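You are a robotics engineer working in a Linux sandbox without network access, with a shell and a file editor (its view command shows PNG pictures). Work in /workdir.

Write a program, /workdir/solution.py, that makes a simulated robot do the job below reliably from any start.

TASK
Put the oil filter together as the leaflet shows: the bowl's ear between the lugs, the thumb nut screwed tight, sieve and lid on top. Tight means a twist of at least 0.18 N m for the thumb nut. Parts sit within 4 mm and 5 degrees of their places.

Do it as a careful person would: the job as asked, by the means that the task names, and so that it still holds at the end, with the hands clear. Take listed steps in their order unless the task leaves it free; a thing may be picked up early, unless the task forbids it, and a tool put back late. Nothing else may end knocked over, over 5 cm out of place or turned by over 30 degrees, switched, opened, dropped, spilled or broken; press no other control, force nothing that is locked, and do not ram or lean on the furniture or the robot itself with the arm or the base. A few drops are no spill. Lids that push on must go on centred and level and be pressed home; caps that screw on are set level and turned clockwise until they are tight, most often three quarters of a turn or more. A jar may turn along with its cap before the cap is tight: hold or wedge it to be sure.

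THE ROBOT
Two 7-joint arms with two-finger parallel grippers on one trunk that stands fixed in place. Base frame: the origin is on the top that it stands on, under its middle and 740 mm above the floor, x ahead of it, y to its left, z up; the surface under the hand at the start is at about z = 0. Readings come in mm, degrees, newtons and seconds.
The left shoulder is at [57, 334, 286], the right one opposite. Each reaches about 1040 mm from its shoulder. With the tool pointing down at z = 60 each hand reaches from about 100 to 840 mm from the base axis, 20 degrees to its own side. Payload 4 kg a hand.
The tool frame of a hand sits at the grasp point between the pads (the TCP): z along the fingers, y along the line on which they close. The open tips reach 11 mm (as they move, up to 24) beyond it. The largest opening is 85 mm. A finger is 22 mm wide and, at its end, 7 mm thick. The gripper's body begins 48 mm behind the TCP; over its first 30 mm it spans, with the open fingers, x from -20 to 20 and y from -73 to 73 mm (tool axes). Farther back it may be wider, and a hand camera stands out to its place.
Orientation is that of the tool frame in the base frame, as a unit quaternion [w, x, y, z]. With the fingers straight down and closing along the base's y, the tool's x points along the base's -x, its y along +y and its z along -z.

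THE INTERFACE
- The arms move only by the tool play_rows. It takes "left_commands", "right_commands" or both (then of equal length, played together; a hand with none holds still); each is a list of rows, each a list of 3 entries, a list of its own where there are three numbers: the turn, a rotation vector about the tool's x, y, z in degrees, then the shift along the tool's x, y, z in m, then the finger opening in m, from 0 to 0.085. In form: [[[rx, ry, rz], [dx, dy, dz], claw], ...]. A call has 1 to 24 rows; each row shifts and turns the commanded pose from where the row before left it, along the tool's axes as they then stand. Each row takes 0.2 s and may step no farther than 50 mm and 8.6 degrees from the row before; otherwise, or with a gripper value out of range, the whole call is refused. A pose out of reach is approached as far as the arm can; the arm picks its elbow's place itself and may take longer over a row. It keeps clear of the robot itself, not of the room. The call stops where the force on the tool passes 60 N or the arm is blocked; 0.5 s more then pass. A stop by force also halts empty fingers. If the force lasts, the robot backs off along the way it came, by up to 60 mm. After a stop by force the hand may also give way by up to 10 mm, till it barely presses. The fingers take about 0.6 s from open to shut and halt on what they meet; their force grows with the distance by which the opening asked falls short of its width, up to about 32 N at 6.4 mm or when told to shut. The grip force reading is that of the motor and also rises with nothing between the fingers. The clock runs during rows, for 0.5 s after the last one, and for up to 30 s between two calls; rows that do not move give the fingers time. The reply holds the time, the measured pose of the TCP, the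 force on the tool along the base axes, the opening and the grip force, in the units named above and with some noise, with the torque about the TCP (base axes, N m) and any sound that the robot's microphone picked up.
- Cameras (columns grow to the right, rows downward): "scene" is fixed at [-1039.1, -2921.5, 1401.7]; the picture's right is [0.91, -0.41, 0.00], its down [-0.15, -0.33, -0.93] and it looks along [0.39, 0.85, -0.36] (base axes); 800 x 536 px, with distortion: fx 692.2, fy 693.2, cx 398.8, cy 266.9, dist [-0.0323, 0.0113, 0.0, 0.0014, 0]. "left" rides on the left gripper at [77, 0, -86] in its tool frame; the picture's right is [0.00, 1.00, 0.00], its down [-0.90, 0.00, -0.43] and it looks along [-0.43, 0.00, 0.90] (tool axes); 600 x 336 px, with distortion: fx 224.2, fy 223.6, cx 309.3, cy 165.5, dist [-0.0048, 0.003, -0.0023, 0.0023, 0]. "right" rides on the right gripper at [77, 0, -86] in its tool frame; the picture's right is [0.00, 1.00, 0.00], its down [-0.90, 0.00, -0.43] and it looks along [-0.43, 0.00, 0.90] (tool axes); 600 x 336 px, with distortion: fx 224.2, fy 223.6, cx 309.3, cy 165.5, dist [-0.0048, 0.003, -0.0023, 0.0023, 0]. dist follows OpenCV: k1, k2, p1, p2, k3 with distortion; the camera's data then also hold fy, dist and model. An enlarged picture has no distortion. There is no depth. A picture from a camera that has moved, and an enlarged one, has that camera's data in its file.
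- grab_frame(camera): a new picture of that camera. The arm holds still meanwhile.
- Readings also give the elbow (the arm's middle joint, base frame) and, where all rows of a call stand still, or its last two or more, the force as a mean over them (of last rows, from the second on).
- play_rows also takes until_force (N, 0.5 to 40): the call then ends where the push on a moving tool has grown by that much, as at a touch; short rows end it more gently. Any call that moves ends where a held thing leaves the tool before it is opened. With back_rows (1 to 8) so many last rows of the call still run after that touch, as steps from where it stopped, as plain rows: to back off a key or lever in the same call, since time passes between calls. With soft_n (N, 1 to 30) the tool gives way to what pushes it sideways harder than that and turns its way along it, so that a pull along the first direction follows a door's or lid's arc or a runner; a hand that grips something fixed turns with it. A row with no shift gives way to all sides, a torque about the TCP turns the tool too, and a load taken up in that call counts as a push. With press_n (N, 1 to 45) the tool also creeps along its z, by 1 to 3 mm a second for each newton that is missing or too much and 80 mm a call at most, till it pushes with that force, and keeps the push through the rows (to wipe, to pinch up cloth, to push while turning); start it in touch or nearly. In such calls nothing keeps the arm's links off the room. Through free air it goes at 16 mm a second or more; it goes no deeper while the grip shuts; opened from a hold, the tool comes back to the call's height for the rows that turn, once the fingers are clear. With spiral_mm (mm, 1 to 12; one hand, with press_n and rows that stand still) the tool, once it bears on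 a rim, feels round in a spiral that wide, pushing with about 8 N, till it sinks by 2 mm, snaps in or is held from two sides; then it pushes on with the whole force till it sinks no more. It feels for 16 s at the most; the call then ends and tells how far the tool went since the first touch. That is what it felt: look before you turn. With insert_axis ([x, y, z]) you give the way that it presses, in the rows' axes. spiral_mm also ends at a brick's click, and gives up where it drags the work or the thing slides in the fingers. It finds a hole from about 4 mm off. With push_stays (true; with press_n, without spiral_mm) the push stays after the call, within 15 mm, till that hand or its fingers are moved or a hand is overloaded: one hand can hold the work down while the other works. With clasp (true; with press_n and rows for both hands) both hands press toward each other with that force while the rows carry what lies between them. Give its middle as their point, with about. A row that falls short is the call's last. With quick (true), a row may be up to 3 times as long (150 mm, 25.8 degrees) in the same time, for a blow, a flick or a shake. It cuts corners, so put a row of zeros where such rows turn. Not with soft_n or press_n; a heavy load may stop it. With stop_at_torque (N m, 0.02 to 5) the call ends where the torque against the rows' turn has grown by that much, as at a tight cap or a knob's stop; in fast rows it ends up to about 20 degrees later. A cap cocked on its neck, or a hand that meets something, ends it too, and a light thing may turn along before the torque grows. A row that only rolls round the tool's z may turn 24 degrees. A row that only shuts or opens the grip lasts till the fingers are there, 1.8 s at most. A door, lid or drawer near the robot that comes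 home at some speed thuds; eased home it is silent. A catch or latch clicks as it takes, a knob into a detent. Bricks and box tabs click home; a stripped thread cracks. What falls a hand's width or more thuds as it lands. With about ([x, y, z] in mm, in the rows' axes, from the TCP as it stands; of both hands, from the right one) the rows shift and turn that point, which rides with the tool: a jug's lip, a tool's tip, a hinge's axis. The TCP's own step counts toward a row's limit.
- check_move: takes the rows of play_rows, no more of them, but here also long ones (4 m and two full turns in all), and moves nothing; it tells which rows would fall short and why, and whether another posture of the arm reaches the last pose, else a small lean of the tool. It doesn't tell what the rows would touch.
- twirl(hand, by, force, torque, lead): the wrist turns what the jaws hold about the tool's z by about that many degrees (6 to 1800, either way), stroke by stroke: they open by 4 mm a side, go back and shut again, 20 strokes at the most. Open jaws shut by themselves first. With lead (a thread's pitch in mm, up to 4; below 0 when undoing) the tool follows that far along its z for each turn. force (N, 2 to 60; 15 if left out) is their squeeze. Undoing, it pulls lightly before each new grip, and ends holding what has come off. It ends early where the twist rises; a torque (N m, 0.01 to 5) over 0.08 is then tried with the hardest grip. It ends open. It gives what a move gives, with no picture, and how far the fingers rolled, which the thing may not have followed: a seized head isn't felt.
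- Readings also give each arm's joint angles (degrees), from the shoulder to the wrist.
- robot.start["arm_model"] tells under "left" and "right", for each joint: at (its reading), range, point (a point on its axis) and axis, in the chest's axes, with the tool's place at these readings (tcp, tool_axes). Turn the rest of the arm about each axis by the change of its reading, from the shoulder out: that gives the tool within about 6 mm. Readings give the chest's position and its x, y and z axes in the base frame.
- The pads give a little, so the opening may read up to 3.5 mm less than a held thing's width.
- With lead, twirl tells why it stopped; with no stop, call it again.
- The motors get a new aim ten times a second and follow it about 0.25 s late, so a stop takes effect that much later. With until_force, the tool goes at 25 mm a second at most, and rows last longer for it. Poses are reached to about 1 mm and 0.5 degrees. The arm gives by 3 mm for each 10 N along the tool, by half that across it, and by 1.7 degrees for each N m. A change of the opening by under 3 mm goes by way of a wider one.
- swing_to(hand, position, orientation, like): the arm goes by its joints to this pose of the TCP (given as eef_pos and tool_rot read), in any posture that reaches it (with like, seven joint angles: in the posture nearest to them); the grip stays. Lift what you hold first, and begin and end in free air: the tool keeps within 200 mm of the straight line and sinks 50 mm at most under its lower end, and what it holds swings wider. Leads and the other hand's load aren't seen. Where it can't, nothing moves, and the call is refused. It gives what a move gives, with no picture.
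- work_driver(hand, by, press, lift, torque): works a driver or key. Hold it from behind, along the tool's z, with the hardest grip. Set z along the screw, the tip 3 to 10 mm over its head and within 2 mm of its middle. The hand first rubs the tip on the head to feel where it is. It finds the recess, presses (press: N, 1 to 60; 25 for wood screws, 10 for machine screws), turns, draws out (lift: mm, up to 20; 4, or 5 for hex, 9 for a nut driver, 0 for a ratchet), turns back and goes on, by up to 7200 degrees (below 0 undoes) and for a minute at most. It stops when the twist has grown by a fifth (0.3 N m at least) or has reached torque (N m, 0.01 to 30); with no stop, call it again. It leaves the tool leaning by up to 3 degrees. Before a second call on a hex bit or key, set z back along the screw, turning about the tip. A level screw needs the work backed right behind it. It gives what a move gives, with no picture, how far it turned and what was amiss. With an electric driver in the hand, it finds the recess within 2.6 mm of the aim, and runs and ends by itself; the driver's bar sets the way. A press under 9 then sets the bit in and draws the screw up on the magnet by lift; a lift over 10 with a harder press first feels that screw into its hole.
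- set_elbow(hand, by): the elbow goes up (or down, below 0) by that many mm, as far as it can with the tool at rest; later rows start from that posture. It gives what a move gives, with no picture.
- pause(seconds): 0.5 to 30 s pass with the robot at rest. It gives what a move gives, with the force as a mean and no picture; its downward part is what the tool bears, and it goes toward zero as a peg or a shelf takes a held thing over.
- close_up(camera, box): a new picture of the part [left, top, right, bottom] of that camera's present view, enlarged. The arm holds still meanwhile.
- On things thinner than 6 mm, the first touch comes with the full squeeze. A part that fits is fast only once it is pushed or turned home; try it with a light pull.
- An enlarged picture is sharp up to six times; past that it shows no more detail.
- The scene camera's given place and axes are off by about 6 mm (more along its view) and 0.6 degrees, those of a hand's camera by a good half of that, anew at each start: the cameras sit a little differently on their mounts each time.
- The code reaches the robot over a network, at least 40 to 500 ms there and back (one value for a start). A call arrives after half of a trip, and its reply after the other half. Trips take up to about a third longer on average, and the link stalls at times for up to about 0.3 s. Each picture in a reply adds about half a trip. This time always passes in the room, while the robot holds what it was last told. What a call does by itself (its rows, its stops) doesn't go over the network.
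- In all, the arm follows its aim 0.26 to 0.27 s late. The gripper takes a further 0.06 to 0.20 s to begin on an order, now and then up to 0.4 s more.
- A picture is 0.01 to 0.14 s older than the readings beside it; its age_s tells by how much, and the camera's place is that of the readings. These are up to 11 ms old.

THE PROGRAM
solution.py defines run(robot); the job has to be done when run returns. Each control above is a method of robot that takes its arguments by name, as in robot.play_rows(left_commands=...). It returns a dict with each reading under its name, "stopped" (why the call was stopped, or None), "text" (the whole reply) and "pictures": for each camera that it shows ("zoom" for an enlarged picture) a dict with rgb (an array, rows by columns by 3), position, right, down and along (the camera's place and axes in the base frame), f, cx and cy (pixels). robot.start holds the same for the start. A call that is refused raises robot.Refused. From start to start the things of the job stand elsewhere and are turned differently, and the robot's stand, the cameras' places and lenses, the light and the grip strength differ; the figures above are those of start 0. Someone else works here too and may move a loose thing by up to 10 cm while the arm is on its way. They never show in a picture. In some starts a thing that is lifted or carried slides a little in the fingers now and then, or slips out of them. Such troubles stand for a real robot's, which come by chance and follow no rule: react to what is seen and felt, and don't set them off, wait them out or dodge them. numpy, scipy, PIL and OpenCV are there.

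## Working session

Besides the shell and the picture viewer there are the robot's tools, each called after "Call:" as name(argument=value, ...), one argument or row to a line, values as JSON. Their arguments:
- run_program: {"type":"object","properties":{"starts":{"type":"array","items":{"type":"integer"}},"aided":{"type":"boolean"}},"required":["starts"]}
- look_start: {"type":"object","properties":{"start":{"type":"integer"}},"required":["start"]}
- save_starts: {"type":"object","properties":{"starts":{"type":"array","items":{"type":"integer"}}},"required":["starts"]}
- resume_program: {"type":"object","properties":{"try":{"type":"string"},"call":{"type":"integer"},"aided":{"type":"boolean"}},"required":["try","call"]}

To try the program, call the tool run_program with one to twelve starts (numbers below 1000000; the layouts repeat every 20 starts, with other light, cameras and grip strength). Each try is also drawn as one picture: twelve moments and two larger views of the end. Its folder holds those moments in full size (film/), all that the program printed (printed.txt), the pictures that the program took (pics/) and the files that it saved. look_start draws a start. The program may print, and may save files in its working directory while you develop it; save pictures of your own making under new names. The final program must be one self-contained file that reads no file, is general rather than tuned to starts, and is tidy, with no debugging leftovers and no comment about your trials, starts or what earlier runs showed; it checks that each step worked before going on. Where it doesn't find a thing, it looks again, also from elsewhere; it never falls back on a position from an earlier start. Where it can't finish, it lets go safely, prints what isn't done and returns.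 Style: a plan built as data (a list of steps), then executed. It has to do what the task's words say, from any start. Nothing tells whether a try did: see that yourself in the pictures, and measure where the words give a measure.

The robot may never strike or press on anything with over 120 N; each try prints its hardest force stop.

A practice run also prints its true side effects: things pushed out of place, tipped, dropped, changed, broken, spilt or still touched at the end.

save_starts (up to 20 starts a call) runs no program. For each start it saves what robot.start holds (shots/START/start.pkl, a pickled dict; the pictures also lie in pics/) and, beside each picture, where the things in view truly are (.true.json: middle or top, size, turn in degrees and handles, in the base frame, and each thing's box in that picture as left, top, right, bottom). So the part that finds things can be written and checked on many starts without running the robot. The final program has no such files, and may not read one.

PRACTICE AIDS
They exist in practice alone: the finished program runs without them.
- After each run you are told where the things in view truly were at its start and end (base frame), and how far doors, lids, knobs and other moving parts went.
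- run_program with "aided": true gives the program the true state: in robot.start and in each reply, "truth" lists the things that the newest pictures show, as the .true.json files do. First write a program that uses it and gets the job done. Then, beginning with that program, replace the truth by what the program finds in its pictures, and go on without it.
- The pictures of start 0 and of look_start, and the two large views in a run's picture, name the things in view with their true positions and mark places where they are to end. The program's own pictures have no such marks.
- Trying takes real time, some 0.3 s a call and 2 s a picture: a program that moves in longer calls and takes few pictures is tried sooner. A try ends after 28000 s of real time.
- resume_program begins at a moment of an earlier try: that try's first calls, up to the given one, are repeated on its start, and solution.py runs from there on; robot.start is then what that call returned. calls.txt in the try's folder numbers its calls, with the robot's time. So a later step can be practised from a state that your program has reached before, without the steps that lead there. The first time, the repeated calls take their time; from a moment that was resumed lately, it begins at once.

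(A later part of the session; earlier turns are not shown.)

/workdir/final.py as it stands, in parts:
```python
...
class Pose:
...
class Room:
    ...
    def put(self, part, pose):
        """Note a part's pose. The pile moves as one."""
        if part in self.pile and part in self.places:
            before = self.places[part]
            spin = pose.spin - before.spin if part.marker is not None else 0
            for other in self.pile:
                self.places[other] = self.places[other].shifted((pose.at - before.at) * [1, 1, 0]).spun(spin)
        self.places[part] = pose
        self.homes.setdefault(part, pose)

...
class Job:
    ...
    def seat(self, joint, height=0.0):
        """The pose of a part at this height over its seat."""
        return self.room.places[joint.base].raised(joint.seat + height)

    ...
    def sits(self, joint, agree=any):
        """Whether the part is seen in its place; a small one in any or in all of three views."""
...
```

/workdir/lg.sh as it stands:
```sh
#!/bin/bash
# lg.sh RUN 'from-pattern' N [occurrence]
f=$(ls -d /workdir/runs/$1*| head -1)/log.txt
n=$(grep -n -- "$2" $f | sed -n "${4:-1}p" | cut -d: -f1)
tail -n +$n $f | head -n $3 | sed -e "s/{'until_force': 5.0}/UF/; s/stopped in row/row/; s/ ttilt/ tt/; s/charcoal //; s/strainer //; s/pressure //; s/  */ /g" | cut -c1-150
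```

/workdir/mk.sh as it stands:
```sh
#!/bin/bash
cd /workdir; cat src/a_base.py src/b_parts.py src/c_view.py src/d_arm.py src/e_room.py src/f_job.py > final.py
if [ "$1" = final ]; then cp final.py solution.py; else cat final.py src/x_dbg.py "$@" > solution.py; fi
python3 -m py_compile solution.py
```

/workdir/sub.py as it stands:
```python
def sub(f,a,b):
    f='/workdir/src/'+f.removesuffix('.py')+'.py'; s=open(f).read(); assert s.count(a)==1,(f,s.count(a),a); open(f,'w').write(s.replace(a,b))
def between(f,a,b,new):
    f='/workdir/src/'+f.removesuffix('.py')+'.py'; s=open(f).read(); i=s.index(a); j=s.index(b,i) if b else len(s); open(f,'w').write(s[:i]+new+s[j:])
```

```bash
cd /workdir && sed -n 351,700p src/f_job.py; cat src/x_dbg.py
```

```text
    # ------------------------------------------------------------ placing

    def over_seat(self, joint, spin, height):
        """The tool pose that holds the part at this height over its seat."""
        return self.seat(joint, height).spun(spin) @ self.arm.hold.inverse()

    def lookout(self, joint, spin):
        """A pose from which the camera sees the base past the held part."""
        arm, part, base = self.arm, joint.part, joint.base
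        over = self.over_seat(joint, spin, base.height + (34 if base is POT else 22) - joint.seat)
        middle, options = self.seat(joint).at, []
        back = -25 * level(bearing(over.axes[:, 0])) * (part is BOWL)
        for side in [0] if part.small else [np.sign(arm.hold.at[1])] if part.grip.radius else [-1, 1]:
            for turned in range(-120, 121, 20):
                for higher in (0, 50):
                    aside = over.shifted(side * 135 * level(bearing(over.axes[:, 1])) + back - middle)
                    pose = Pose(middle + higher * UP).spun(turned) @ aside
                    options.append((pose, abs(turned) / 40 + higher / 100 + gap(pose.at, arm.pose.at) / 120))
        pose, _ = self.cheapest(arm, options, arm.outline(), [part], ample=20)
        if pose is None:
            raise Hitch(f"there is no room to look past the {part.name}")
        return pose

    def sight_base(self, joint, spin):
        """Carry the part to its base, and find the base anew."""
        arm, base = self.arm, joint.base
        for _ in range(4):
            guess = self.room.places[base]
            self.travel(self.lookout(joint, spin))
            self.check_hold()
            view = self.view_of(base, guess, margin=15)
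            view.hide_part(joint.part, view.tool @ arm.hold)
            pose = self.locate(view, base, guess, 4)
            if pose:
                sight = pose.place([0, 0, base.height]) - view.camera.at  # its height is better known than its distance
                pose = pose.shifted(sight * (guess.at[2] - pose.at[2]) / sight[2])
                turned = base is POT and fit_spin(view, base, pose, support=0.65)
                self.room.put(base, turned or pose)
                return
            view = arm.look()
            view.hide_part(joint.part, view.tool @ arm.hold)
            places = [place for place, score in likely_places(view, base, guess.at[2])
                      if score > 0.12 and gap(place.at, guess.at) < 150]
            if places:
                self.room.put(base, Pose(places[0].at, guess.axes))
        raise Hitch(f"can't see the {base.name} past the {joint.part.name}")

    def line_up(self, joint, spin):
        """Hold the part just over its guide; returns whether the way there was free."""
        arm, base = self.arm, joint.base
        self.travel(self.over_seat(joint, spin, joint.entry + 25))
        if arm.feel(self.over_seat(joint, spin, joint.entry + 5), step=5):
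            return False
        for _ in range(3):
            if joint.part.small:
                view = self.view_of(base, self.room.places[base], margin=8)
                view.hide_part(joint.part, view.tool @ arm.hold)
                pose = self.locate(view, base, self.room.places[base], 1.5)
                if pose is None:
                    return False
                self.room.put(base, pose)
            self.check_hold()
            start, goal = arm.pose, self.over_seat(joint, spin, joint.entry + 5)
            arm.move(goal)
            if gap(start.at, goal.at) < 1.5:
                break
        return True

    def insert(self, joint, spin):
        """Lower the part onto its guide; returns whether it went on."""
        arm, part = self.arm, joint.part
        lowest, enough = -4.0, max(2.5, joint.entry / 3)
        if joint.entry > 20:  # it slides down the rest of the stud by itself; the knuckles stay out of the bowl
            hand = self.room.places[BOWL].local(
                self.over_seat(joint, spin, 0).place(hand_points(part.grip.width + RELEASE_SLACK)))
            too_wide = hand[np.hypot(hand[:, 0], hand[:, 1]) > BOWL.bore - 3]
            lowest = np.clip(BOWL.height + 3 - too_wide[:, 2].min(), lowest, joint.entry - THREADED)
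            enough = joint.entry - THREADED / 2

        def is_on():
            return (arm.pose @ arm.hold).at[2] - self.seat(joint).at[2] < enough

        arm.feel(self.over_seat(joint, spin, lowest), step=1.5)
        if joint.spiral and not is_on():
            arm.play([STILL] * 3, press_n=8, spiral_mm=joint.spiral)
            if part is NUT:
                self.check_hold()
        return is_on()

    def place(self, joint):
        arm, part = self.arm, joint.part
        spin, cost = self.best_spin(arm, joint, arm.hold, 130 if part is NUT else arm.roll(arm.pose))
        if cost == np.inf:
            raise Hitch(f"the {part.name} can't be set in place as it is held")
        for offset in (0, 2, -2, 0, 4, -4):  # an ear that has met a lug is tried to either side
            self.sight_base(joint, spin)
            if self.line_up(joint, spin + offset) and self.insert(joint, spin + offset):
                break
            arm.move(arm.pose.raised(20), step=10)
        else:
            raise Hitch(f"the {part.name} won't go on")
        if joint.press:
            arm.play([STILL] * 5, press_n=joint.press)
        if part is NUT:
            self.stroke((arm.pose @ arm.hold).at)
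        arm.release(part.grip.width + RELEASE_SLACK)
        self.room.places[part] = self.seat(joint)
        arm.move(arm.pose.raised(45), step=15)

    def is_home(self, joint, pose):
        seat = self.seat(joint)
        return (np.linalg.norm(pose.at - seat.at) < 6 and abs(pose.at[2] - seat.at[2]) < 3 and pose.tilt < 2.5
                and (joint.part.marker is None or abs(wrap(pose.spin - seat.spin)) < 8))

    def sits(self, joint, agree=any):
        """Whether the part is seen in its place; a small one in any or in all of three views."""
        part = joint.part
        if part.small:
            return agree(shows_face(self.study(BOWL, distance=170, roll=roll, lean=0), part, self.seat(joint))
                         for roll in (None, -70, 70))
        self.study(part)
        return self.is_home(joint, self.room.places[part])

    def assemble(self, joint):
        part = joint.part
        if not (part in self.disturbed and self.recover(joint)):
            self.pick(joint)
            self.place(joint)
            if not self.sits(joint):
                raise Hitch(f"the {part.name} isn't in its place")
        self.disturbed.discard(part)
        self.room.add_to_pile(part)

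    # ------------------------------------------------------ after a mishap

    def rim_grasps(self, part):
        """The ways of taking a small part by its rim, however it lies; those that help to right it cost less."""
        pose, (radius, low, high) = self.room.places[part], part.drums[0]
        outline, ground = hand_points(2 * radius), part.ground(pose)
        for angle in range(0, 360, 15):
            across = align(UP, pose.axis) @ level(bearing(pose.axis) + angle)
            for lean in range(-60, 61, 10) if abs(across[2]) < 0.2 else ():
                axes = align(level(bearing(across)), across) @ hanging(bearing(across) + 90, lean)
                nearest = (pose.place([0, 0, (low + high) / 2])
                           - (high - low) / 2 * abs(pose.axis @ axes[:, 2]) * axes[:, 2])
                for depth, shift in product((2.5, 5, 10), (0, -4, 4, -8, 8)):
                    grasp = Pose(nearest + axes @ [shift, 0, depth - tip_reach(2 * radius)], axes)
                    if grasp.place(outline)[:, 2].min() > ground + 1:
                        yield grasp, (angle_between(-grasp.axis, pose.axis) / 20 + 8 / depth + abs(shift) / 8
                                      + 10 * abs(across[2]) + 2 * self.failures(part, grasp))

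    def set_upright(self, part):
        """Take a part that lies askew or in the bowl, and put it on the table as upright as can be."""
        pose, plans = self.room.places[part], []
        ways = [(list(self.grasps(part, grip, grip.slant)), grip.width, (part.height - grip.z + 15) * pose.axis)
                for grip in part.grips if pose.tilt < grip.slant + 40]
        if part.small:
            ways.append((list(self.rim_grasps(part)), 2 * part.drums[0][0], (part.radius + 15) * UP))
        for (grasps, width, standoff), arm in product(ways, self.arms.values()):
            outline = np.vstack([hand_points(width), hand_points(width + RELEASE_SLACK)])
            grasp, cost = self.cheapest(arm, grasps, outline, [part], ample=6)
            plans.append((cost + (arm is not self.arm), arm, grasp, width, standoff))
        cost, arm, grasp, width, standoff = min(plans, key=lambda plan: plan[0], default=[np.inf] * 5)
        if cost == np.inf:
            raise Hitch(f"no hand can get at the {part.name} as it lies")
        self.use(arm)
        arm.grip(width + (RELEASE_SLACK if part.small else 2 * APPROACH_SLACK))
        self.travel(grasp.shifted(standoff))
        self.take(part, grasp, width)
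        self.let_go()

    def find_again(self, joint):
        """Find a part that may have fallen; returns whether it is in its place."""
        part, last = joint.part, self.room.places[joint.part]
        pose = self.examine(part, part.middle(last) + NEARBY) if last.tilt > 45 else None
        missing = not pose and self.search_near([part])
        if missing and part.small:
            self.study(BOWL)
            pose = self.examine(part, self.room.places[BOWL].place(IN_BOWL))
            if np.linalg.norm(pose.at - self.seat(joint).at) < 4.5 if pose else self.sits(joint, all):
                self.room.put(part, self.seat(joint))
                return True
        elif missing and self.room.aloft(part):
            pose = self.examine(part, part.middle(self.seat(joint)) + ON_PILE)
        if pose:
            self.room.put(part, pose)
            return False
        self.search_table(missing)
        return not part.small and np.linalg.norm(self.room.places[part].at - self.seat(joint).at) < 6 and self.sits(joint)

    def recover(self, joint):
        """Returns whether a part is in its place after a hitch. If not, it is left fit to be picked."""
        part = joint.part
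        for _ in range(4):
            if self.find_again(joint):
                return True
            pose = self.room.places[part]
            if pose.tilt < 15 and not (part.small and pose.at[2] > 35):
                return False
            self.set_upright(part)
        raise Hitch(f"the {part.name} won't stand upright")

    # ----------------------------------------------------------- screwing

    def stroke(self, axis):
        """Turn the held nut clockwise till the wrist nears its stop; returns why it stopped sooner, or None."""
        arm, start = self.arm, self.arm.pose
        goals = [Pose(axis).spun(-turned) @ start.shifted(-axis) for turned in np.arange(8, arm.roll(start) + 136, 8)]
        return arm.follow(goals, press_n=8, stop_at_torque=0.12)

    def snug(self):
        """Turn the seated nut on in small steps; returns the greatest twist that the wrist felt."""
        arm, twist = self.arm, 0.0
        for _ in range(int(min(arm.roll(arm.pose) + 150, 80) // 4)):
            arm.play([([0, 0, 2], np.zeros(3))] * 2 + [STILL] * 2, press_n=8)
            twist = max(twist, arm.reading("wrist_torque")[2])
            if twist > TWIST_AIM:
                break
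        return twist

    def tighten(self):
        self.study(BOWL)
        top = self.room.places[BOWL].place([0, 0, 77.5])
        self.use(min(self.arms.values(),
                     key=lambda arm: arm.strain(Pose(top, hanging(arm.outward(top)))) + 0.5 * (arm is not self.arm)))
        arm = self.arm
        arm.grip(NUT.grip.width + APPROACH_SLACK)
        self.travel(Pose(top + 40 * UP, hanging(arm.outward(top) + 135)))
        bowl = self.locate(self.view_of(BOWL, self.room.places[BOWL], margin=0), BOWL, self.room.places[BOWL], 2)
        if bowl is None:
            raise Hitch("the bowl is no longer where it was")
        self.room.put(BOWL, bowl)
        grasp = Pose([*bowl.at[:2], top[2]], arm.pose.axes)
        if arm.feel(grasp, step=4):
            raise Hitch("the fingers met something on their way to the nut")
        twists = [0.0]
        for _ in range(14):
            arm.grip(0)
            if abs(arm.width - NUT.grip.width) > 3:
                raise Hitch("the fingers missed the nut")
            if self.stroke(arm.pose.at):
                twists.append(self.snug())
            arm.release(NUT.grip.width + APPROACH_SLACK)
            if max(twists) > (TWIST_AIM if len(twists) < 3 else TWIST_LEAST):
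                break
            back = 135 - arm.roll(arm.pose)
            arm.play([([0, 0, -back / (back // 24 + 1)], np.zeros(3))] * int(back // 24 + 1))
            arm.move(grasp)
        else:
            raise Hitch("the nut doesn't come tight")
        arm.move(arm.pose.raised(45), step=15)
        print(f"The nut was tightened to {max(twists):.2f} N m.")

    # ------------------------------------------------------------ the end

    def ways_down(self):
        """Tool poses that stand the held part on the table; the more upright, the less they cost."""
        arm, here, outline = self.arm, self.arm.pose, self.arm.outline()
        spots = [(self.room.homes[part].at, 0) for part in (arm.load, *self.room.pile[1:])]
        spots += [(spot, 1.5) for spot in table_grid(60, 0) if gap(spot, here.at) < 200 and spot[0] > 140]
        for lean in range(-70, 71, 10):
            heights = outline @ hanging(0, lean)[2] - 12 * (outline[:, 2] < -30)  # the hand's body keeps off the table
            fall = heights[outline[:, 2] > 0].min() - heights.min()
            for (spot, cost), roll in product(spots, range(-150, 151, 30)):
                turned = Pose([0, 0, 0], hanging(arm.outward(spot) + roll, lean))
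                part = turned @ arm.hold
                yield (turned.shifted([*spot[:2] - part.at[:2], -heights.min()]),
                       cost + part.tilt / (10 if arm.load.small else 3) + abs(lean) / 40 + fall / 3
                       + abs(roll - arm.roll(here)) / 200 + gap(spot, here.at) / 300)

    def set_down(self):
        """Put the held part on the table, or down where it is if no way there is open."""
        arm, part = self.arm, self.arm.load
        for _ in range(3):
            pose, _ = self.cheapest(arm, self.ways_down(), arm.outline(), [part], ample=30)
            with suppress(Hitch):
                if pose:
                    self.travel(pose.raised(15))
                break
            if not arm.load:
                return
        arm.feel(arm.pose.raised(-arm.pose.place(arm.outline())[:, 2].min() - 3), step=3)
        self.room.places[part] = arm.pose @ arm.hold

    def let_go(self):
        """Empty the hand and lift it out of the way."""
        arm = self.arm
        if arm.load:
            self.set_down()
        if arm.opening == 0:
            arm.release(min(arm.width + RELEASE_SLACK, 85))
        arm.move(arm.pose.raised(self.room.headway(arm.pose.place(arm.outline()), None)), step=15)

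    def clear_hands(self):
        for arm in self.arms.values():
            self.rest(arm)


# ---------------------------------------------------------------------- plan

PLAN = (
    ("find the lid", Job.search, [LID]),
    ("calibrate the left camera", Job.calibrate, "left"),
    ("calibrate the right camera", Job.calibrate, "right"),
    ("find the other parts", Job.search, PARTS[1:]),
    ("look at the pot", Job.study, POT),
    ("set the bowl in the pot, its ear between the lugs", Job.assemble, Joint(BOWL, POT, seat=44, entry=12)),
    ("put the felt disc on the stud", Job.assemble, Joint(FELT, BOWL, seat=4, entry=56)),
    ("put the cartridge on the stud", Job.assemble, Joint(CARTRIDGE, BOWL, seat=12, entry=48)),
    ("put the pressure plate on the stud", Job.assemble, Joint(PLATE, BOWL, seat=34, entry=26)),
    ("start the thumb nut on the stud", Job.assemble, Joint(NUT, BOWL, seat=54, entry=6, spiral=3.5)),
    ("screw the thumb nut tight", Job.tighten),
    ("set the sieve on the bowl", Job.assemble, Joint(SIEVE, BOWL, seat=70.5, entry=11.5, spiral=3.5)),
    ("put the lid on", Job.assemble, Joint(LID, SIEVE, seat=18, entry=8, spiral=3.5, press=12)),
    ("take the hands clear", Job.clear_hands),
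)
TRIES = 8


def attempt(job, name, action, *arguments):
    """Carry out one step of the plan, afresh after each hitch; returns whether it worked."""
    for count in range(TRIES):
        try:
            if count:
                job.let_go()
            action(job, *arguments)
            return True
        except Hitch as hitch:
            print(f"{name}: {hitch}")
    return False


def run(robot):
    job = Job(robot)
    for index, step in enumerate(PLAN):
        if not attempt(job, *step):
            with suppress(Hitch):
                job.let_go()
                job.clear_hands()
            print("Not done: " + "; ".join(name for name, *_ in PLAN[index:]))
            return
    print("The oil filter is put together.")


import pickle, time, traceback
np.set_printoptions(suppress=True,precision=2,linewidth=200)
_LOG=open('log.txt','w'); _N=[0]; _T={}; _t=[0]
def log(*a): print(*a,file=_LOG,flush=True)
_print=print
def print(*a,**k):
    if a and a[0]=='twist': log('>>>',*a)
    elif not k: log('>>>',*a); _print(f'[{_t[0]:.0f}]',*[str(x)[:150] for x in a])
    else: _print(*a,**k)
def true_pose(t):
    p={p.name:p for p in PARTS}[t['name']]; c=np.array(t['centre'],float); y=t['yaw']
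    c=c-(12.2*level(y) if p is POT else 13.5*level(y) if p is BOWL else 0)-UP*(56 if p is POT else p.height/2)
    return Pose(c,turn([0,0,y]))
def show(f): return f'{f.pose.at.round(2)} tilt {f.pose.tilt:.1f} spin {f.pose.spin:.2f} sup {f.support:.2f} seen {f.seen:.2f}'
_call=Arm.call
def call(self,name,**k):
    try: r=_call(self,name,**k)
    except Hitch as h: log('REFUSED',h); raise
    _N[0]+=1; _t[0]=r.get('t',_t[0])
    if r.get('pictures'):
        _T.clear(); _T.update({t['name']:t for t in r.get('truth') or []})
        for key,p in r['pictures'].items():
            p=dict(p); p['width']=self.width; p['mount']=self.mount.copy(); p['truth']=r.get('truth'); p['side']=self.side; p['hold']=None if not self.load else (self.load.name,self.hold.at,self.hold.axes)
            pickle.dump(p,open(f'p{_N[0]:03d}.pkl','wb'))
        log(f'  #{_N[0]} {self.side[0]} {name}')
        return r
    o={a:b for a,b in k.items() if 'commands' not in a}; n=sum(len(b) for a,b in k.items() if 'commands' in a)
    log(f'  #{_N[0]} {self.side[0]} {name[:4]} {n} {o or ""} t={r["t"]}',self.pose.at.round(1),f'roll {self.roll(self.pose):.0f} lean {180-self.pose.tilt:.1f} w',self.width,'F',self.reading('wrist_force'),'T',self.reading('wrist_torque'),'J',self.reading('joint angles').round().astype(int),'dE',int(np.linalg.norm(self.reading('elbow')-self.elbow(self.pose.place([0,0,-HAND])))),'' if not r['stopped'] else 'STOP '+r['stopped'][:130],r.get('heard') or '')
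    if 'spiral_mm' in k or 'reach' in r['text'] or 'short' in r['text'] or 'sound' in r['text'] or 'hear' in r['text']: log('        text',[l for l in r['text'].split('\n') if not l.startswith(('left_','right_','t:','chest','truth'))][:4])
    return r
Arm.call=call
_fp=fit_part
def fit_part(view,part,guess,spread,frame=np.eye(3)):
    f=_fp(view,part,guess,spread,frame); t=_T.get(part.name); e=''
    if t: e=f'err {(f.pose.place([0,0,part.height/2])-true_pose(t).raised(part.height/2).at).round(1)} ttilt {t["tilt"]} tyaw {t["yaw"]}'
    log('      fit',part.name,show(f),e); pickle.dump((_N[0],part.name,guess.at,guess.axes,spread,frame,f.pose.at,f.pose.axes,f.support,f.seen,view.free),_FITS); _FITS.flush(); return f
_FITS=open('fits.pkl','wb')
_fs=fit_spin
def fit_spin(view,part,pose,**k):
    f=_fs(view,part,pose,**k); log('      spin',part.name,f and f'{f.spin:.2f}'); return f
_fm=fit_mount
def fit_mount(*a):
    r=_fm(*a); log('      mount',r); return r
def _wrap(name):
    f=getattr(Job,name)
    def g(self,*a,**k):
        t=time.time(); log(f'{name}',*[getattr(getattr(x,'part',x),'name','') for x in a]); r=f(self,*a,**k)
        if name in('insert','sits','stroke','snug','recover'): log('   ->',name,r)
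        if name=='plan_grasp': log('   ->',r[0].side,r[1].at,'roll',round(r[0].roll(r[1])),'lean',round(180-r[1].tilt),f'{time.time()-t:.1f}s')
        return r
    setattr(Job,name,g)
for _n in 'search study hover plan_grasp pick place sight_base line_up insert sits stroke snug let_go recover examine set_upright set_down'.split(): _wrap(_n)

_follow=Arm.follow
def follow(self,goals,step=35.0,**o):
    r=_follow(self,goals,step,**o); m=self.pose.at-goals[-1].at
    if not r: log('        miss',m.round(1),turn_vector(self.pose.axes@goals[-1].axes.T).round(1))
    return r
Arm.follow=follow
_fa=fit_any_way
def fit_any_way(views,part,middles):
    t0=time.time(); p=_fa(views,part,middles); t=_T.get(part.name)
    log('      anyfit',part.name,len(views),None if not p else f'{p.place([0,0,part.height/2]).round(1)} tilt {p.tilt:.0f}','true',t and (t['centre'],t['tilt']),f'{time.time()-t0:.0f}s'); return p
```

```bash
cd /workdir && python3 - <<'E'
from sub import *
sub('e_room','''            for other in self.pile:
                self.places[other] = Pose([*self.places[part].at[:2], self.places[other].at[2]], self.places[other].axes)
''','''            for other in self.pile:
                pose = self.places[other]
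                self.places[other] = Pose([*self.places[part].at[:2], pose.at[2]], pose.axes)
''')
sub('f_job','''        return not part.small and np.linalg.norm(self.room.places[part].at - self.seat(joint).at) < 6 and self.sits(joint)
''','''        near_seat = np.linalg.norm(self.room.places[part].at - self.seat(joint).at) < 6
        return near_seat and not part.small and self.sits(joint)
''')
E
./mk.sh && awk 'length>120' final.py; python3 -m pyflakes final.py 2>&1 | head; tail -5 solution.py | cut -c1-100
```

```text
python3.13: No module named pyflakes
Arm.follow=follow
_fa=fit_any_way
def fit_any_way(views,part,middles):
    t0=time.time(); p=_fa(views,part,middles); t=_T.get(part.name)
    log('      anyfit',part.name,len(views),None if not p else f'{p.place([0,0,part.height/2]).round
```

Call:
run_program(
  starts=[194,195,196,197,198,199,200,201,202,203,204,205],
)

```text
start 194: the program ran to its end; ended at 680 s after 320 calls; force stops 0; side effects: none; picture: runs/031_start194/film.png
truly, at the start (base frame, mm): oil pot middle [316.0, 181.0, 56.0], turned -150.0 degrees; strainer bowl middle [286.0, 457.0, 49.0], turned 36.0 degrees; felt disc middle [312.0, -168.0, 12.0], turned 120.0 degrees; charcoal cartridge middle [123.0, -36.0, 11.0], turned 163.0 degrees; pressure plate middle [535.0, -187.0, 12.0], turned 165.0 degrees; crumb sieve middle [440.0, 462.0, 21.0], turned -86.0 degrees; oil pot lid middle [345.0, -26.0, 27.0], turned -90.0 degrees; thumb nut middle [480.0, -94.0, 17.0], turned 110.0 degrees; beige prep board middle [365.0, -81.0, 7.0], turned -90.0 degrees; oil filter leaflet middle [635.0, 243.0, 133.0], turned -90.0 degrees
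truly, at the end (base frame, mm): oil pot middle [316.0, 182.0, 56.0], turned -151.0 degrees; strainer bowl middle [315.0, 180.0, 85.0], turned -152.0 degrees; felt disc middle [327.0, 185.0, 52.0], turned 146.0 degrees; pressure plate middle [327.0, 186.0, 84.0], turned -154.0 degrees; crumb sieve middle [328.0, 186.0, 127.0], turned -131.0 degrees; oil pot lid middle [327.0, 186.0, 152.0], turned -60.0 degrees; thumb nut middle [327.0, 186.0, 100.0], turned -99.0 degrees; grey prep board middle [352.0, 455.0, 4.0], turned -86.0 degrees
[579] The nut was tightened to 0.34 N m.
[680] The oil filter is put together.

start 195: the program ran to its end; ended at 754 s after 313 calls; force stops 0; side effects: none; picture: runs/031_start195/film.png
truly, at the start (base frame, mm): oil pot middle [339.0, 228.0, 56.0], turned 23.0 degrees; strainer bowl middle [289.0, 515.0, 49.0], turned 30.0 degrees; felt disc middle [187.0, -221.0, 4.0], turned 124.0 degrees; charcoal cartridge middle [213.0, 41.0, 19.0], turned 19.0 degrees; pressure plate middle [367.0, -241.0, 7.0], turned 85.0 degrees; crumb sieve middle [444.0, 502.0, 21.0], turned -92.0 degrees; oil pot lid middle [345.0, 24.0, 27.0], turned -90.0 degrees; thumb nut middle [497.0, -111.0, 17.0], turned -90.0 degrees; oil filter leaflet middle [630.0, 234.0, 133.0], turned -90.0 degrees; beige prep board middle [365.0, -31.0, 7.0], turned -90.0 degrees
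truly, at the end (base frame, mm): oil pot middle [340.0, 228.0, 56.0], turned 23.0 degrees; strainer bowl middle [342.0, 230.0, 85.0], turned 21.0 degrees; felt disc middle [329.0, 226.0, 52.0], turned 177.0 degrees; charcoal cartridge middle [328.0, 225.0, 67.0], turned 52.0 degrees; pressure plate middle [329.0, 225.0, 84.0], turned 136.0 degrees; crumb sieve middle [330.0, 223.0, 127.0], turned -142.0 degrees; oil pot lid middle [330.0, 223.0, 152.0], turned -67.0 degrees; thumb nut middle [329.0, 225.0, 100.0], turned 85.0 degrees; grey prep board middle [356.0, 506.0, 4.0], turned -92.0 degrees
[626] The nut was tightened to 0.32 N m.
[754] The oil filter is put together.

start 196: the program ran to its end; ended at 799 s after 340 calls; force stops 0; side effects: none; picture: runs/031_start196/film.png
truly, at the start (base frame, mm): oil pot middle [373.0, 241.0, 56.0], turned -175.0 degrees; strainer bowl middle [275.0, 517.0, 49.0], turned 22.0 degrees; felt disc middle [377.0, -176.0, 9.0], turned -106.0 degrees; charcoal cartridge middle [168.0, 216.0, 11.0], turned -2.0 degrees; pressure plate middle [113.0, 2.0, 7.0], turned -165.0 degrees; crumb sieve middle [426.0, 483.0, 21.0], turned -100.0 degrees; oil pot lid middle [345.0, 24.0, 27.0], turned -90.0 degrees; thumb nut middle [497.0, -111.0, 17.0], turned -90.0 degrees; beige prep board middle [365.0, -31.0, 7.0], turned -90.0 degrees; oil filter leaflet middle [630.0, 234.0, 133.0], turned -90.0 degrees; grey prep board middle [340.0, 498.0, 4.0], turned -100.0 degrees
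truly, at the end (base frame, mm): oil pot middle [373.0, 242.0, 56.0], turned -175.0 degrees; strainer bowl middle [372.0, 241.0, 85.0], turned -176.0 degrees; felt disc middle [386.0, 242.0, 52.0], turned -56.0 degrees; charcoal cartridge middle [385.0, 243.0, 67.0], turned -23.0 degrees; pressure plate middle [386.0, 242.0, 84.0], turned 142.0 degrees; crumb sieve middle [386.0, 241.0, 127.0], turned -137.0 degrees; oil pot lid middle [386.0, 241.0, 152.0], turned -55.0 degrees; grey prep board middle [340.0, 498.0, 4.0], turned -100.0 degrees
[427] start the thumb nut on the stud: the fingers missed the thumb nut
[696] The nut was tightened to 0.35 N m.
[799] The oil filter is put together.

start 197: the program ran to its end; ended at 688 s after 330 calls; force stops 0; side effects: none; picture: runs/031_start197/film.png
truly, at the start (base frame, mm): oil pot middle [364.0, 254.0, 56.0], turned -160.0 degrees; strainer bowl middle [274.0, 500.0, 49.0], turned 36.0 degrees; felt disc middle [214.0, -207.0, 4.0], turned 107.0 degrees; charcoal cartridge middle [459.0, 83.0, 19.0], turned 43.0 degrees; pressure plate middle [597.0, -96.0, 7.0], turned -157.0 degrees; crumb sieve middle [429.0, 505.0, 21.0], turned -86.0 degrees; oil pot lid middle [333.0, 11.0, 27.0], turned -91.0 degrees; thumb nut middle [479.0, -47.0, 17.0], turned -144.0 degrees; oil filter leaflet middle [630.0, 234.0, 133.0], turned -90.0 degrees; beige prep board middle [352.0, -44.0, 7.0], turned -91.0 degrees
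truly, at the end (base frame, mm): oil pot middle [364.0, 254.0, 56.0], turned -160.0 degrees; strainer bowl middle [363.0, 254.0, 85.0], turned -161.0 degrees; crumb sieve middle [376.0, 260.0, 127.0], turned -127.0 degrees; oil pot lid middle [375.0, 261.0, 152.0], turned -51.0 degrees; grey prep board middle [341.0, 498.0, 4.0], turned -86.0 degrees
[562] The nut was tightened to 0.37 N m.
[632] put the lid on: the oil pot lid has left the fingers
[688] The oil filter is put together.

start 198: the program ran to its end; ended at 807 s after 373 calls; force stops 0; side effects: none; picture: runs/031_start198/film.png
truly, at the start (base frame, mm): oil pot middle [353.0, 133.0, 56.0], turned -172.0 degrees; strainer bowl middle [277.0, 373.0, 49.0], turned -6.0 degrees; felt disc middle [116.0, -110.0, 4.0], turned 78.0 degrees; charcoal cartridge middle [201.0, -194.0, 18.0], turned -155.0 degrees; pressure plate middle [566.0, -183.0, 7.0], turned -20.0 degrees; crumb sieve middle [443.0, 381.0, 21.0], turned -92.0 degrees; oil pot lid middle [334.0, -62.0, 27.0], turned -169.0 degrees; thumb nut middle [497.0, -211.0, 17.0], turned -90.0 degrees; oil filter leaflet middle [630.0, 134.0, 133.0], turned -90.0 degrees; beige prep board middle [365.0, -131.0, 7.0], turned -90.0 degrees; grey prep board middle [355.0, 384.0, 4.0], turned -92.0 degrees
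truly, at the end (base frame, mm): oil pot middle [353.0, 133.0, 56.0], turned -172.0 degrees; strainer bowl middle [352.0, 133.0, 85.0], turned -173.0 degrees; crumb sieve middle [366.0, 135.0, 127.0], turned -129.0 degrees; oil pot lid middle [365.0, 137.0, 152.0], turned -172.0 degrees
[637] The nut was tightened to 0.35 N m.
[663] set the sieve on the bowl: the fingers missed the crumb sieve
[735] put the lid on: the oil pot lid has left the fingers
[807] The oil filter is put together.

start 199: the program ran to its end; ended at 865 s after 390 calls; force stops 0; side effects: none; picture: runs/031_start199/film.png
truly, at the start (base frame, mm): oil pot middle [164.0, 141.0, 56.0], turned 164.0 degrees; strainer bowl middle [294.0, 378.0, 49.0], turned 30.0 degrees; felt disc middle [74.0, -204.0, 4.0], turned 6.0 degrees; charcoal cartridge middle [431.0, -269.0, 17.0], turned -126.0 degrees; pressure plate middle [457.0, -27.0, 15.0], turned -70.0 degrees; crumb sieve middle [448.0, 365.0, 21.0], turned -92.0 degrees; oil pot lid middle [345.0, -76.0, 27.0], turned -90.0 degrees; thumb nut middle [497.0, -211.0, 17.0], turned -90.0 degrees; oil filter leaflet middle [630.0, 134.0, 133.0], turned -90.0 degrees; grey prep board middle [361.0, 368.0, 4.0], turned -92.0 degrees; beige prep board middle [365.0, -131.0, 7.0], turned -90.0 degrees
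truly, at the end (base frame, mm): oil pot middle [167.0, 148.0, 56.0], turned 155.0 degrees; strainer bowl middle [166.0, 150.0, 85.0], turned 155.0 degrees; crumb sieve middle [179.0, 144.0, 127.0], turned -171.0 degrees; oil pot lid middle [179.0, 145.0, 152.0], turned -59.0 degrees
[297] put the cartridge on the stud: the charcoal cartridge has left the fingers
[389] put the pressure plate on the stud: the pressure plate has left the fingers
[676] The nut was tightened to 0.40 N m.
[745] set the sieve on the bowl: the crumb sieve isn't in its place
[865] The oil filter is put together.

start 200: the program ran to its end; ended at 734 s after 331 calls; force stops 0; side effects: none; picture: runs/031_start200/film.png
truly, at the start (base frame, mm): oil pot middle [373.0, 264.0, 56.0], turned 169.0 degrees; strainer bowl middle [288.0, 480.0, 49.0], turned 31.0 degrees; felt disc middle [244.0, -224.0, 4.0], turned -48.0 degrees; charcoal cartridge middle [154.0, 59.0, 11.0], turned -141.0 degrees; pressure plate middle [467.0, 36.0, 15.0], turned 74.0 degrees; crumb sieve middle [442.0, 470.0, 21.0], turned -91.0 degrees; oil pot lid middle [345.0, 24.0, 27.0], turned -90.0 degrees; thumb nut middle [508.0, -118.0, 17.0], turned -70.0 degrees; beige prep board middle [365.0, -31.0, 7.0], turned -90.0 degrees; oil filter leaflet middle [630.0, 234.0, 133.0], turned -90.0 degrees; grey prep board middle [354.0, 472.0, 4.0], turned -91.0 degrees
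truly, at the end (base frame, mm): oil pot middle [374.0, 265.0, 56.0], turned 169.0 degrees; strainer bowl middle [372.0, 264.0, 85.0], turned 167.0 degrees; felt disc middle [386.0, 262.0, 52.0], turned 16.0 degrees; pressure plate middle [385.0, 262.0, 84.0], turned 100.0 degrees; crumb sieve middle [387.0, 261.0, 127.0], turned -118.0 degrees; oil pot lid middle [387.0, 261.0, 152.0], turned -56.0 degrees; thumb nut middle [385.0, 261.0, 100.0], turned 57.0 degrees; grey prep board middle [354.0, 472.0, 4.0], turned -91.0 degrees
[631] The nut was tightened to 0.31 N m.
[734] The oil filter is put together.

start 201: the program ran to its end; ended at 765 s after 327 calls; force stops 0; side effects: none; picture: runs/031_start201/film.png
truly, at the start (base frame, mm): oil pot middle [374.0, 230.0, 56.0], turned 2.0 degrees; strainer bowl middle [278.0, 485.0, 49.0], turned 42.0 degrees; felt disc middle [189.0, -111.0, 9.0], turned -123.0 degrees; charcoal cartridge middle [434.0, -233.0, 11.0], turned -123.0 degrees; pressure plate middle [312.0, -219.0, 7.0], turned 85.0 degrees; crumb sieve middle [432.0, 504.0, 21.0], turned -80.0 degrees; oil pot lid middle [345.0, 24.0, 27.0], turned -90.0 degrees; thumb nut middle [514.0, -34.0, 17.0], turned -116.0 degrees; oil filter leaflet middle [630.0, 234.0, 133.0], turned -90.0 degrees; beige prep board middle [365.0, -31.0, 7.0], turned -90.0 degrees; grey prep board middle [345.0, 489.0, 4.0], turned -80.0 degrees
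truly, at the end (base frame, mm): oil pot middle [374.0, 230.0, 56.0], turned 2.0 degrees; strainer bowl middle [377.0, 231.0, 85.0], turned 1.0 degrees; felt disc middle [363.0, 229.0, 52.0], turned -138.0 degrees; charcoal cartridge middle [363.0, 231.0, 67.0], turned -81.0 degrees; pressure plate middle [363.0, 230.0, 84.0], turned 117.0 degrees; crumb sieve middle [364.0, 230.0, 127.0], turned -124.0 degrees; oil pot lid middle [365.0, 231.0, 152.0], turned -58.0 degrees; thumb nut middle [363.0, 231.0, 100.0], turned -69.0 degrees; grey prep board middle [345.0, 489.0, 4.0], turned -80.0 degrees
[236] put the felt disc on the stud: the felt disc can't be set in place as it is held
[658] The nut was tightened to 0.40 N m.
[765] The oil filter is put together.

start 202: the program ran to its end; ended at 827 s after 346 calls; force stops 0; side effects: none; picture: runs/031_start202/film.png
truly, at the start (base frame, mm): oil pot middle [252.0, 265.0, 56.0], turned -169.0 degrees; strainer bowl middle [272.0, 524.0, 49.0], turned 26.0 degrees; felt disc middle [193.0, 8.0, 10.0], turned 47.0 degrees; charcoal cartridge middle [256.0, -150.0, 19.0], turned 116.0 degrees; pressure plate middle [602.0, -122.0, 7.0], turned -154.0 degrees; crumb sieve middle [425.0, 501.0, 21.0], turned -96.0 degrees; oil pot lid middle [345.0, 24.0, 27.0], turned -90.0 degrees; thumb nut middle [501.0, -22.0, 17.0], turned 152.0 degrees; oil filter leaflet middle [630.0, 234.0, 133.0], turned -90.0 degrees; beige prep board middle [365.0, -31.0, 7.0], turned -90.0 degrees; grey prep board middle [338.0, 510.0, 4.0], turned -96.0 degrees
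truly, at the end (base frame, mm): oil pot middle [252.0, 265.0, 56.0], turned -169.0 degrees; strainer bowl middle [250.0, 265.0, 85.0], turned -170.0 degrees; crumb sieve middle [264.0, 267.0, 127.0], turned -118.0 degrees; oil pot lid middle [264.0, 267.0, 152.0], turned -51.0 degrees; grey prep board middle [338.0, 510.0, 4.0], turned -96.0 degrees
[669] The nut was tightened to 0.32 N m.
[752] put the lid on: the fingers missed the oil pot lid
[827] The oil filter is put together.

start 203: the program ran to its end; ended at 759 s after 327 calls; force stops 0; side effects: none; picture: runs/031_start203/film.png
truly, at the start (base frame, mm): oil pot middle [401.0, 134.0, 56.0], turned -132.0 degrees; strainer bowl middle [253.0, 415.0, 49.0], turned 96.0 degrees; felt disc middle [233.0, -236.0, 12.0], turned -49.0 degrees; charcoal cartridge middle [478.0, -312.0, 11.0], turned -134.0 degrees; pressure plate middle [446.0, -179.0, 15.0], turned -177.0 degrees; crumb sieve middle [430.0, 398.0, 21.0], turned -94.0 degrees; oil pot lid middle [345.0, -76.0, 27.0], turned -90.0 degrees; thumb nut middle [516.0, -156.0, 17.0], turned 162.0 degrees; beige prep board middle [365.0, -131.0, 7.0], turned -90.0 degrees; oil filter leaflet middle [633.0, 147.0, 133.0], turned -90.0 degrees
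truly, at the end (base frame, mm): oil pot middle [401.0, 135.0, 56.0], turned -132.0 degrees; strainer bowl middle [401.0, 133.0, 85.0], turned -133.0 degrees; crumb sieve middle [410.0, 142.0, 127.0], turned -137.0 degrees; oil pot lid middle [411.0, 142.0, 152.0], turned -72.0 degrees; grey prep board middle [343.0, 405.0, 4.0], turned -94.0 degrees
[305] put the cartridge on the stud: the charcoal cartridge is no longer where it was
[643] The nut was tightened to 0.33 N m.
[759] The oil filter is put together.

start 204: the program ran to its end; ended at 728 s after 329 calls; force stops 0; side effects: none; picture: runs/031_start204/film.png
truly, at the start (base frame, mm): oil pot middle [332.0, 263.0, 56.0], turned -173.0 degrees; strainer bowl middle [289.0, 538.0, 49.0], turned 26.0 degrees; felt disc middle [228.0, 97.0, 12.0], turned -88.0 degrees; charcoal cartridge middle [270.0, -246.0, 11.0], turned 84.0 degrees; pressure plate middle [485.0, -186.0, 11.0], turned 24.0 degrees; crumb sieve middle [442.0, 514.0, 21.0], turned -96.0 degrees; oil pot lid middle [345.0, 24.0, 27.0], turned -90.0 degrees; thumb nut middle [490.0, -51.0, 17.0], turned 33.0 degrees; oil filter leaflet middle [630.0, 234.0, 133.0], turned -90.0 degrees; grey prep board middle [354.0, 524.0, 4.0], turned -96.0 degrees; beige prep board middle [365.0, -31.0, 7.0], turned -90.0 degrees
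truly, at the end (base frame, mm): oil pot middle [332.0, 264.0, 56.0], turned -174.0 degrees; strainer bowl middle [330.0, 265.0, 85.0], turned -174.0 degrees; felt disc middle [343.0, 267.0, 52.0], turned -54.0 degrees; pressure plate middle [343.0, 267.0, 84.0], turned 90.0 degrees; crumb sieve middle [343.0, 266.0, 127.0], turned -133.0 degrees; oil pot lid middle [344.0, 266.0, 152.0], turned -53.0 degrees; thumb nut middle [343.0, 266.0, 100.0], turned 101.0 degrees; grey prep board middle [354.0, 524.0, 4.0], turned -96.0 degrees
[226] put the felt disc on the stud: the felt disc has left the fingers
[630] The nut was tightened to 0.37 N m.
[728] The oil filter is put together.

start 205: the program ran to its end; ended at 724 s after 330 calls; force stops 0; side effects: none; picture: runs/031_start205/film.png
truly, at the start (base frame, mm): oil pot middle [345.0, 184.0, 56.0], turned -103.0 degrees; strainer bowl middle [225.0, 430.0, 49.0], turned 34.0 degrees; felt disc middle [418.0, -49.0, 12.0], turned 2.0 degrees; charcoal cartridge middle [551.0, -95.0, 11.0], turned 1.0 degrees; pressure plate middle [377.0, -270.0, 7.0], turned -178.0 degrees; crumb sieve middle [379.0, 427.0, 21.0], turned -88.0 degrees; oil pot lid middle [295.0, -26.0, 27.0], turned -90.0 degrees; thumb nut middle [447.0, -161.0, 17.0], turned -90.0 degrees; oil filter leaflet middle [580.0, 184.0, 133.0], turned -90.0 degrees; beige prep board middle [315.0, -81.0, 7.0], turned -90.0 degrees; grey prep board middle [291.0, 425.0, 4.0], turned -88.0 degrees
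truly, at the end (base frame, mm): oil pot middle [345.0, 184.0, 56.0], turned -103.0 degrees; strainer bowl middle [346.0, 183.0, 85.0], turned -104.0 degrees; felt disc middle [348.0, 196.0, 52.0], turned 32.0 degrees; charcoal cartridge middle [349.0, 195.0, 67.0], turned 33.0 degrees; pressure plate middle [349.0, 195.0, 84.0], turned -143.0 degrees; crumb sieve middle [350.0, 196.0, 127.0], turned -130.0 degrees; oil pot lid middle [350.0, 197.0, 152.0], turned -59.0 degrees; thumb nut middle [349.0, 196.0, 100.0], turned 93.0 degrees; grey prep board middle [291.0, 425.0, 4.0], turned -88.0 degrees
[225] put the felt disc on the stud: the felt disc is no longer where it was
[621] The nut was tightened to 0.34 N m.
[724] The oil filter is put together.
```

```bash
cd /workdir && ls runs/031_start199 | grep -v '^p[0-9]' && cat runs/031_start199/printed.txt | head; ls runs/031_start199/film; ./lg.sh 031_start199 "isn't in its place" 5 | head; grep -n "isn't in its place" runs/031_start199/log.txt
```

```text
calls.txt
film
film.png
fits.pkl
log.txt
pics
printed.txt
solution.py
[297] put the cartridge on the stud: the charcoal cartridge has left the fingers
[389] put the pressure plate on the stud: the pressure plate has left the fingers
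[676] The nut was tightened to 0.40 N m.
[745] set the sieve on the bowl: the crumb sieve isn't in its place
[865] The oil filter is put together.
00_0s.png
01_38s.png
02_66s.png
03_109s.png
04_145s.png
05_211s.png
06_265s.png
07_373s.png
08_471s.png
09_658s.png
10_777s.png
11_865s.png
>>> set the sieve on the bowl: the crumb sieve isn't in its place
let_go
 #330 l play 1 t=747.6 [190. 186.4 311.8] roll -56 lean 15.1 w 85.0 F [-0.2 0.4 0.3] T [ 0.02 -0.04 0. ] J [ 17 -20 -4 123 -17 76 87] dE 10 
 miss [0.3 0. 0. ] [0. 0. 0.2]
recover crumb sieve
732:>>> set the sieve on the bowl: the crumb sieve isn't in its place
```

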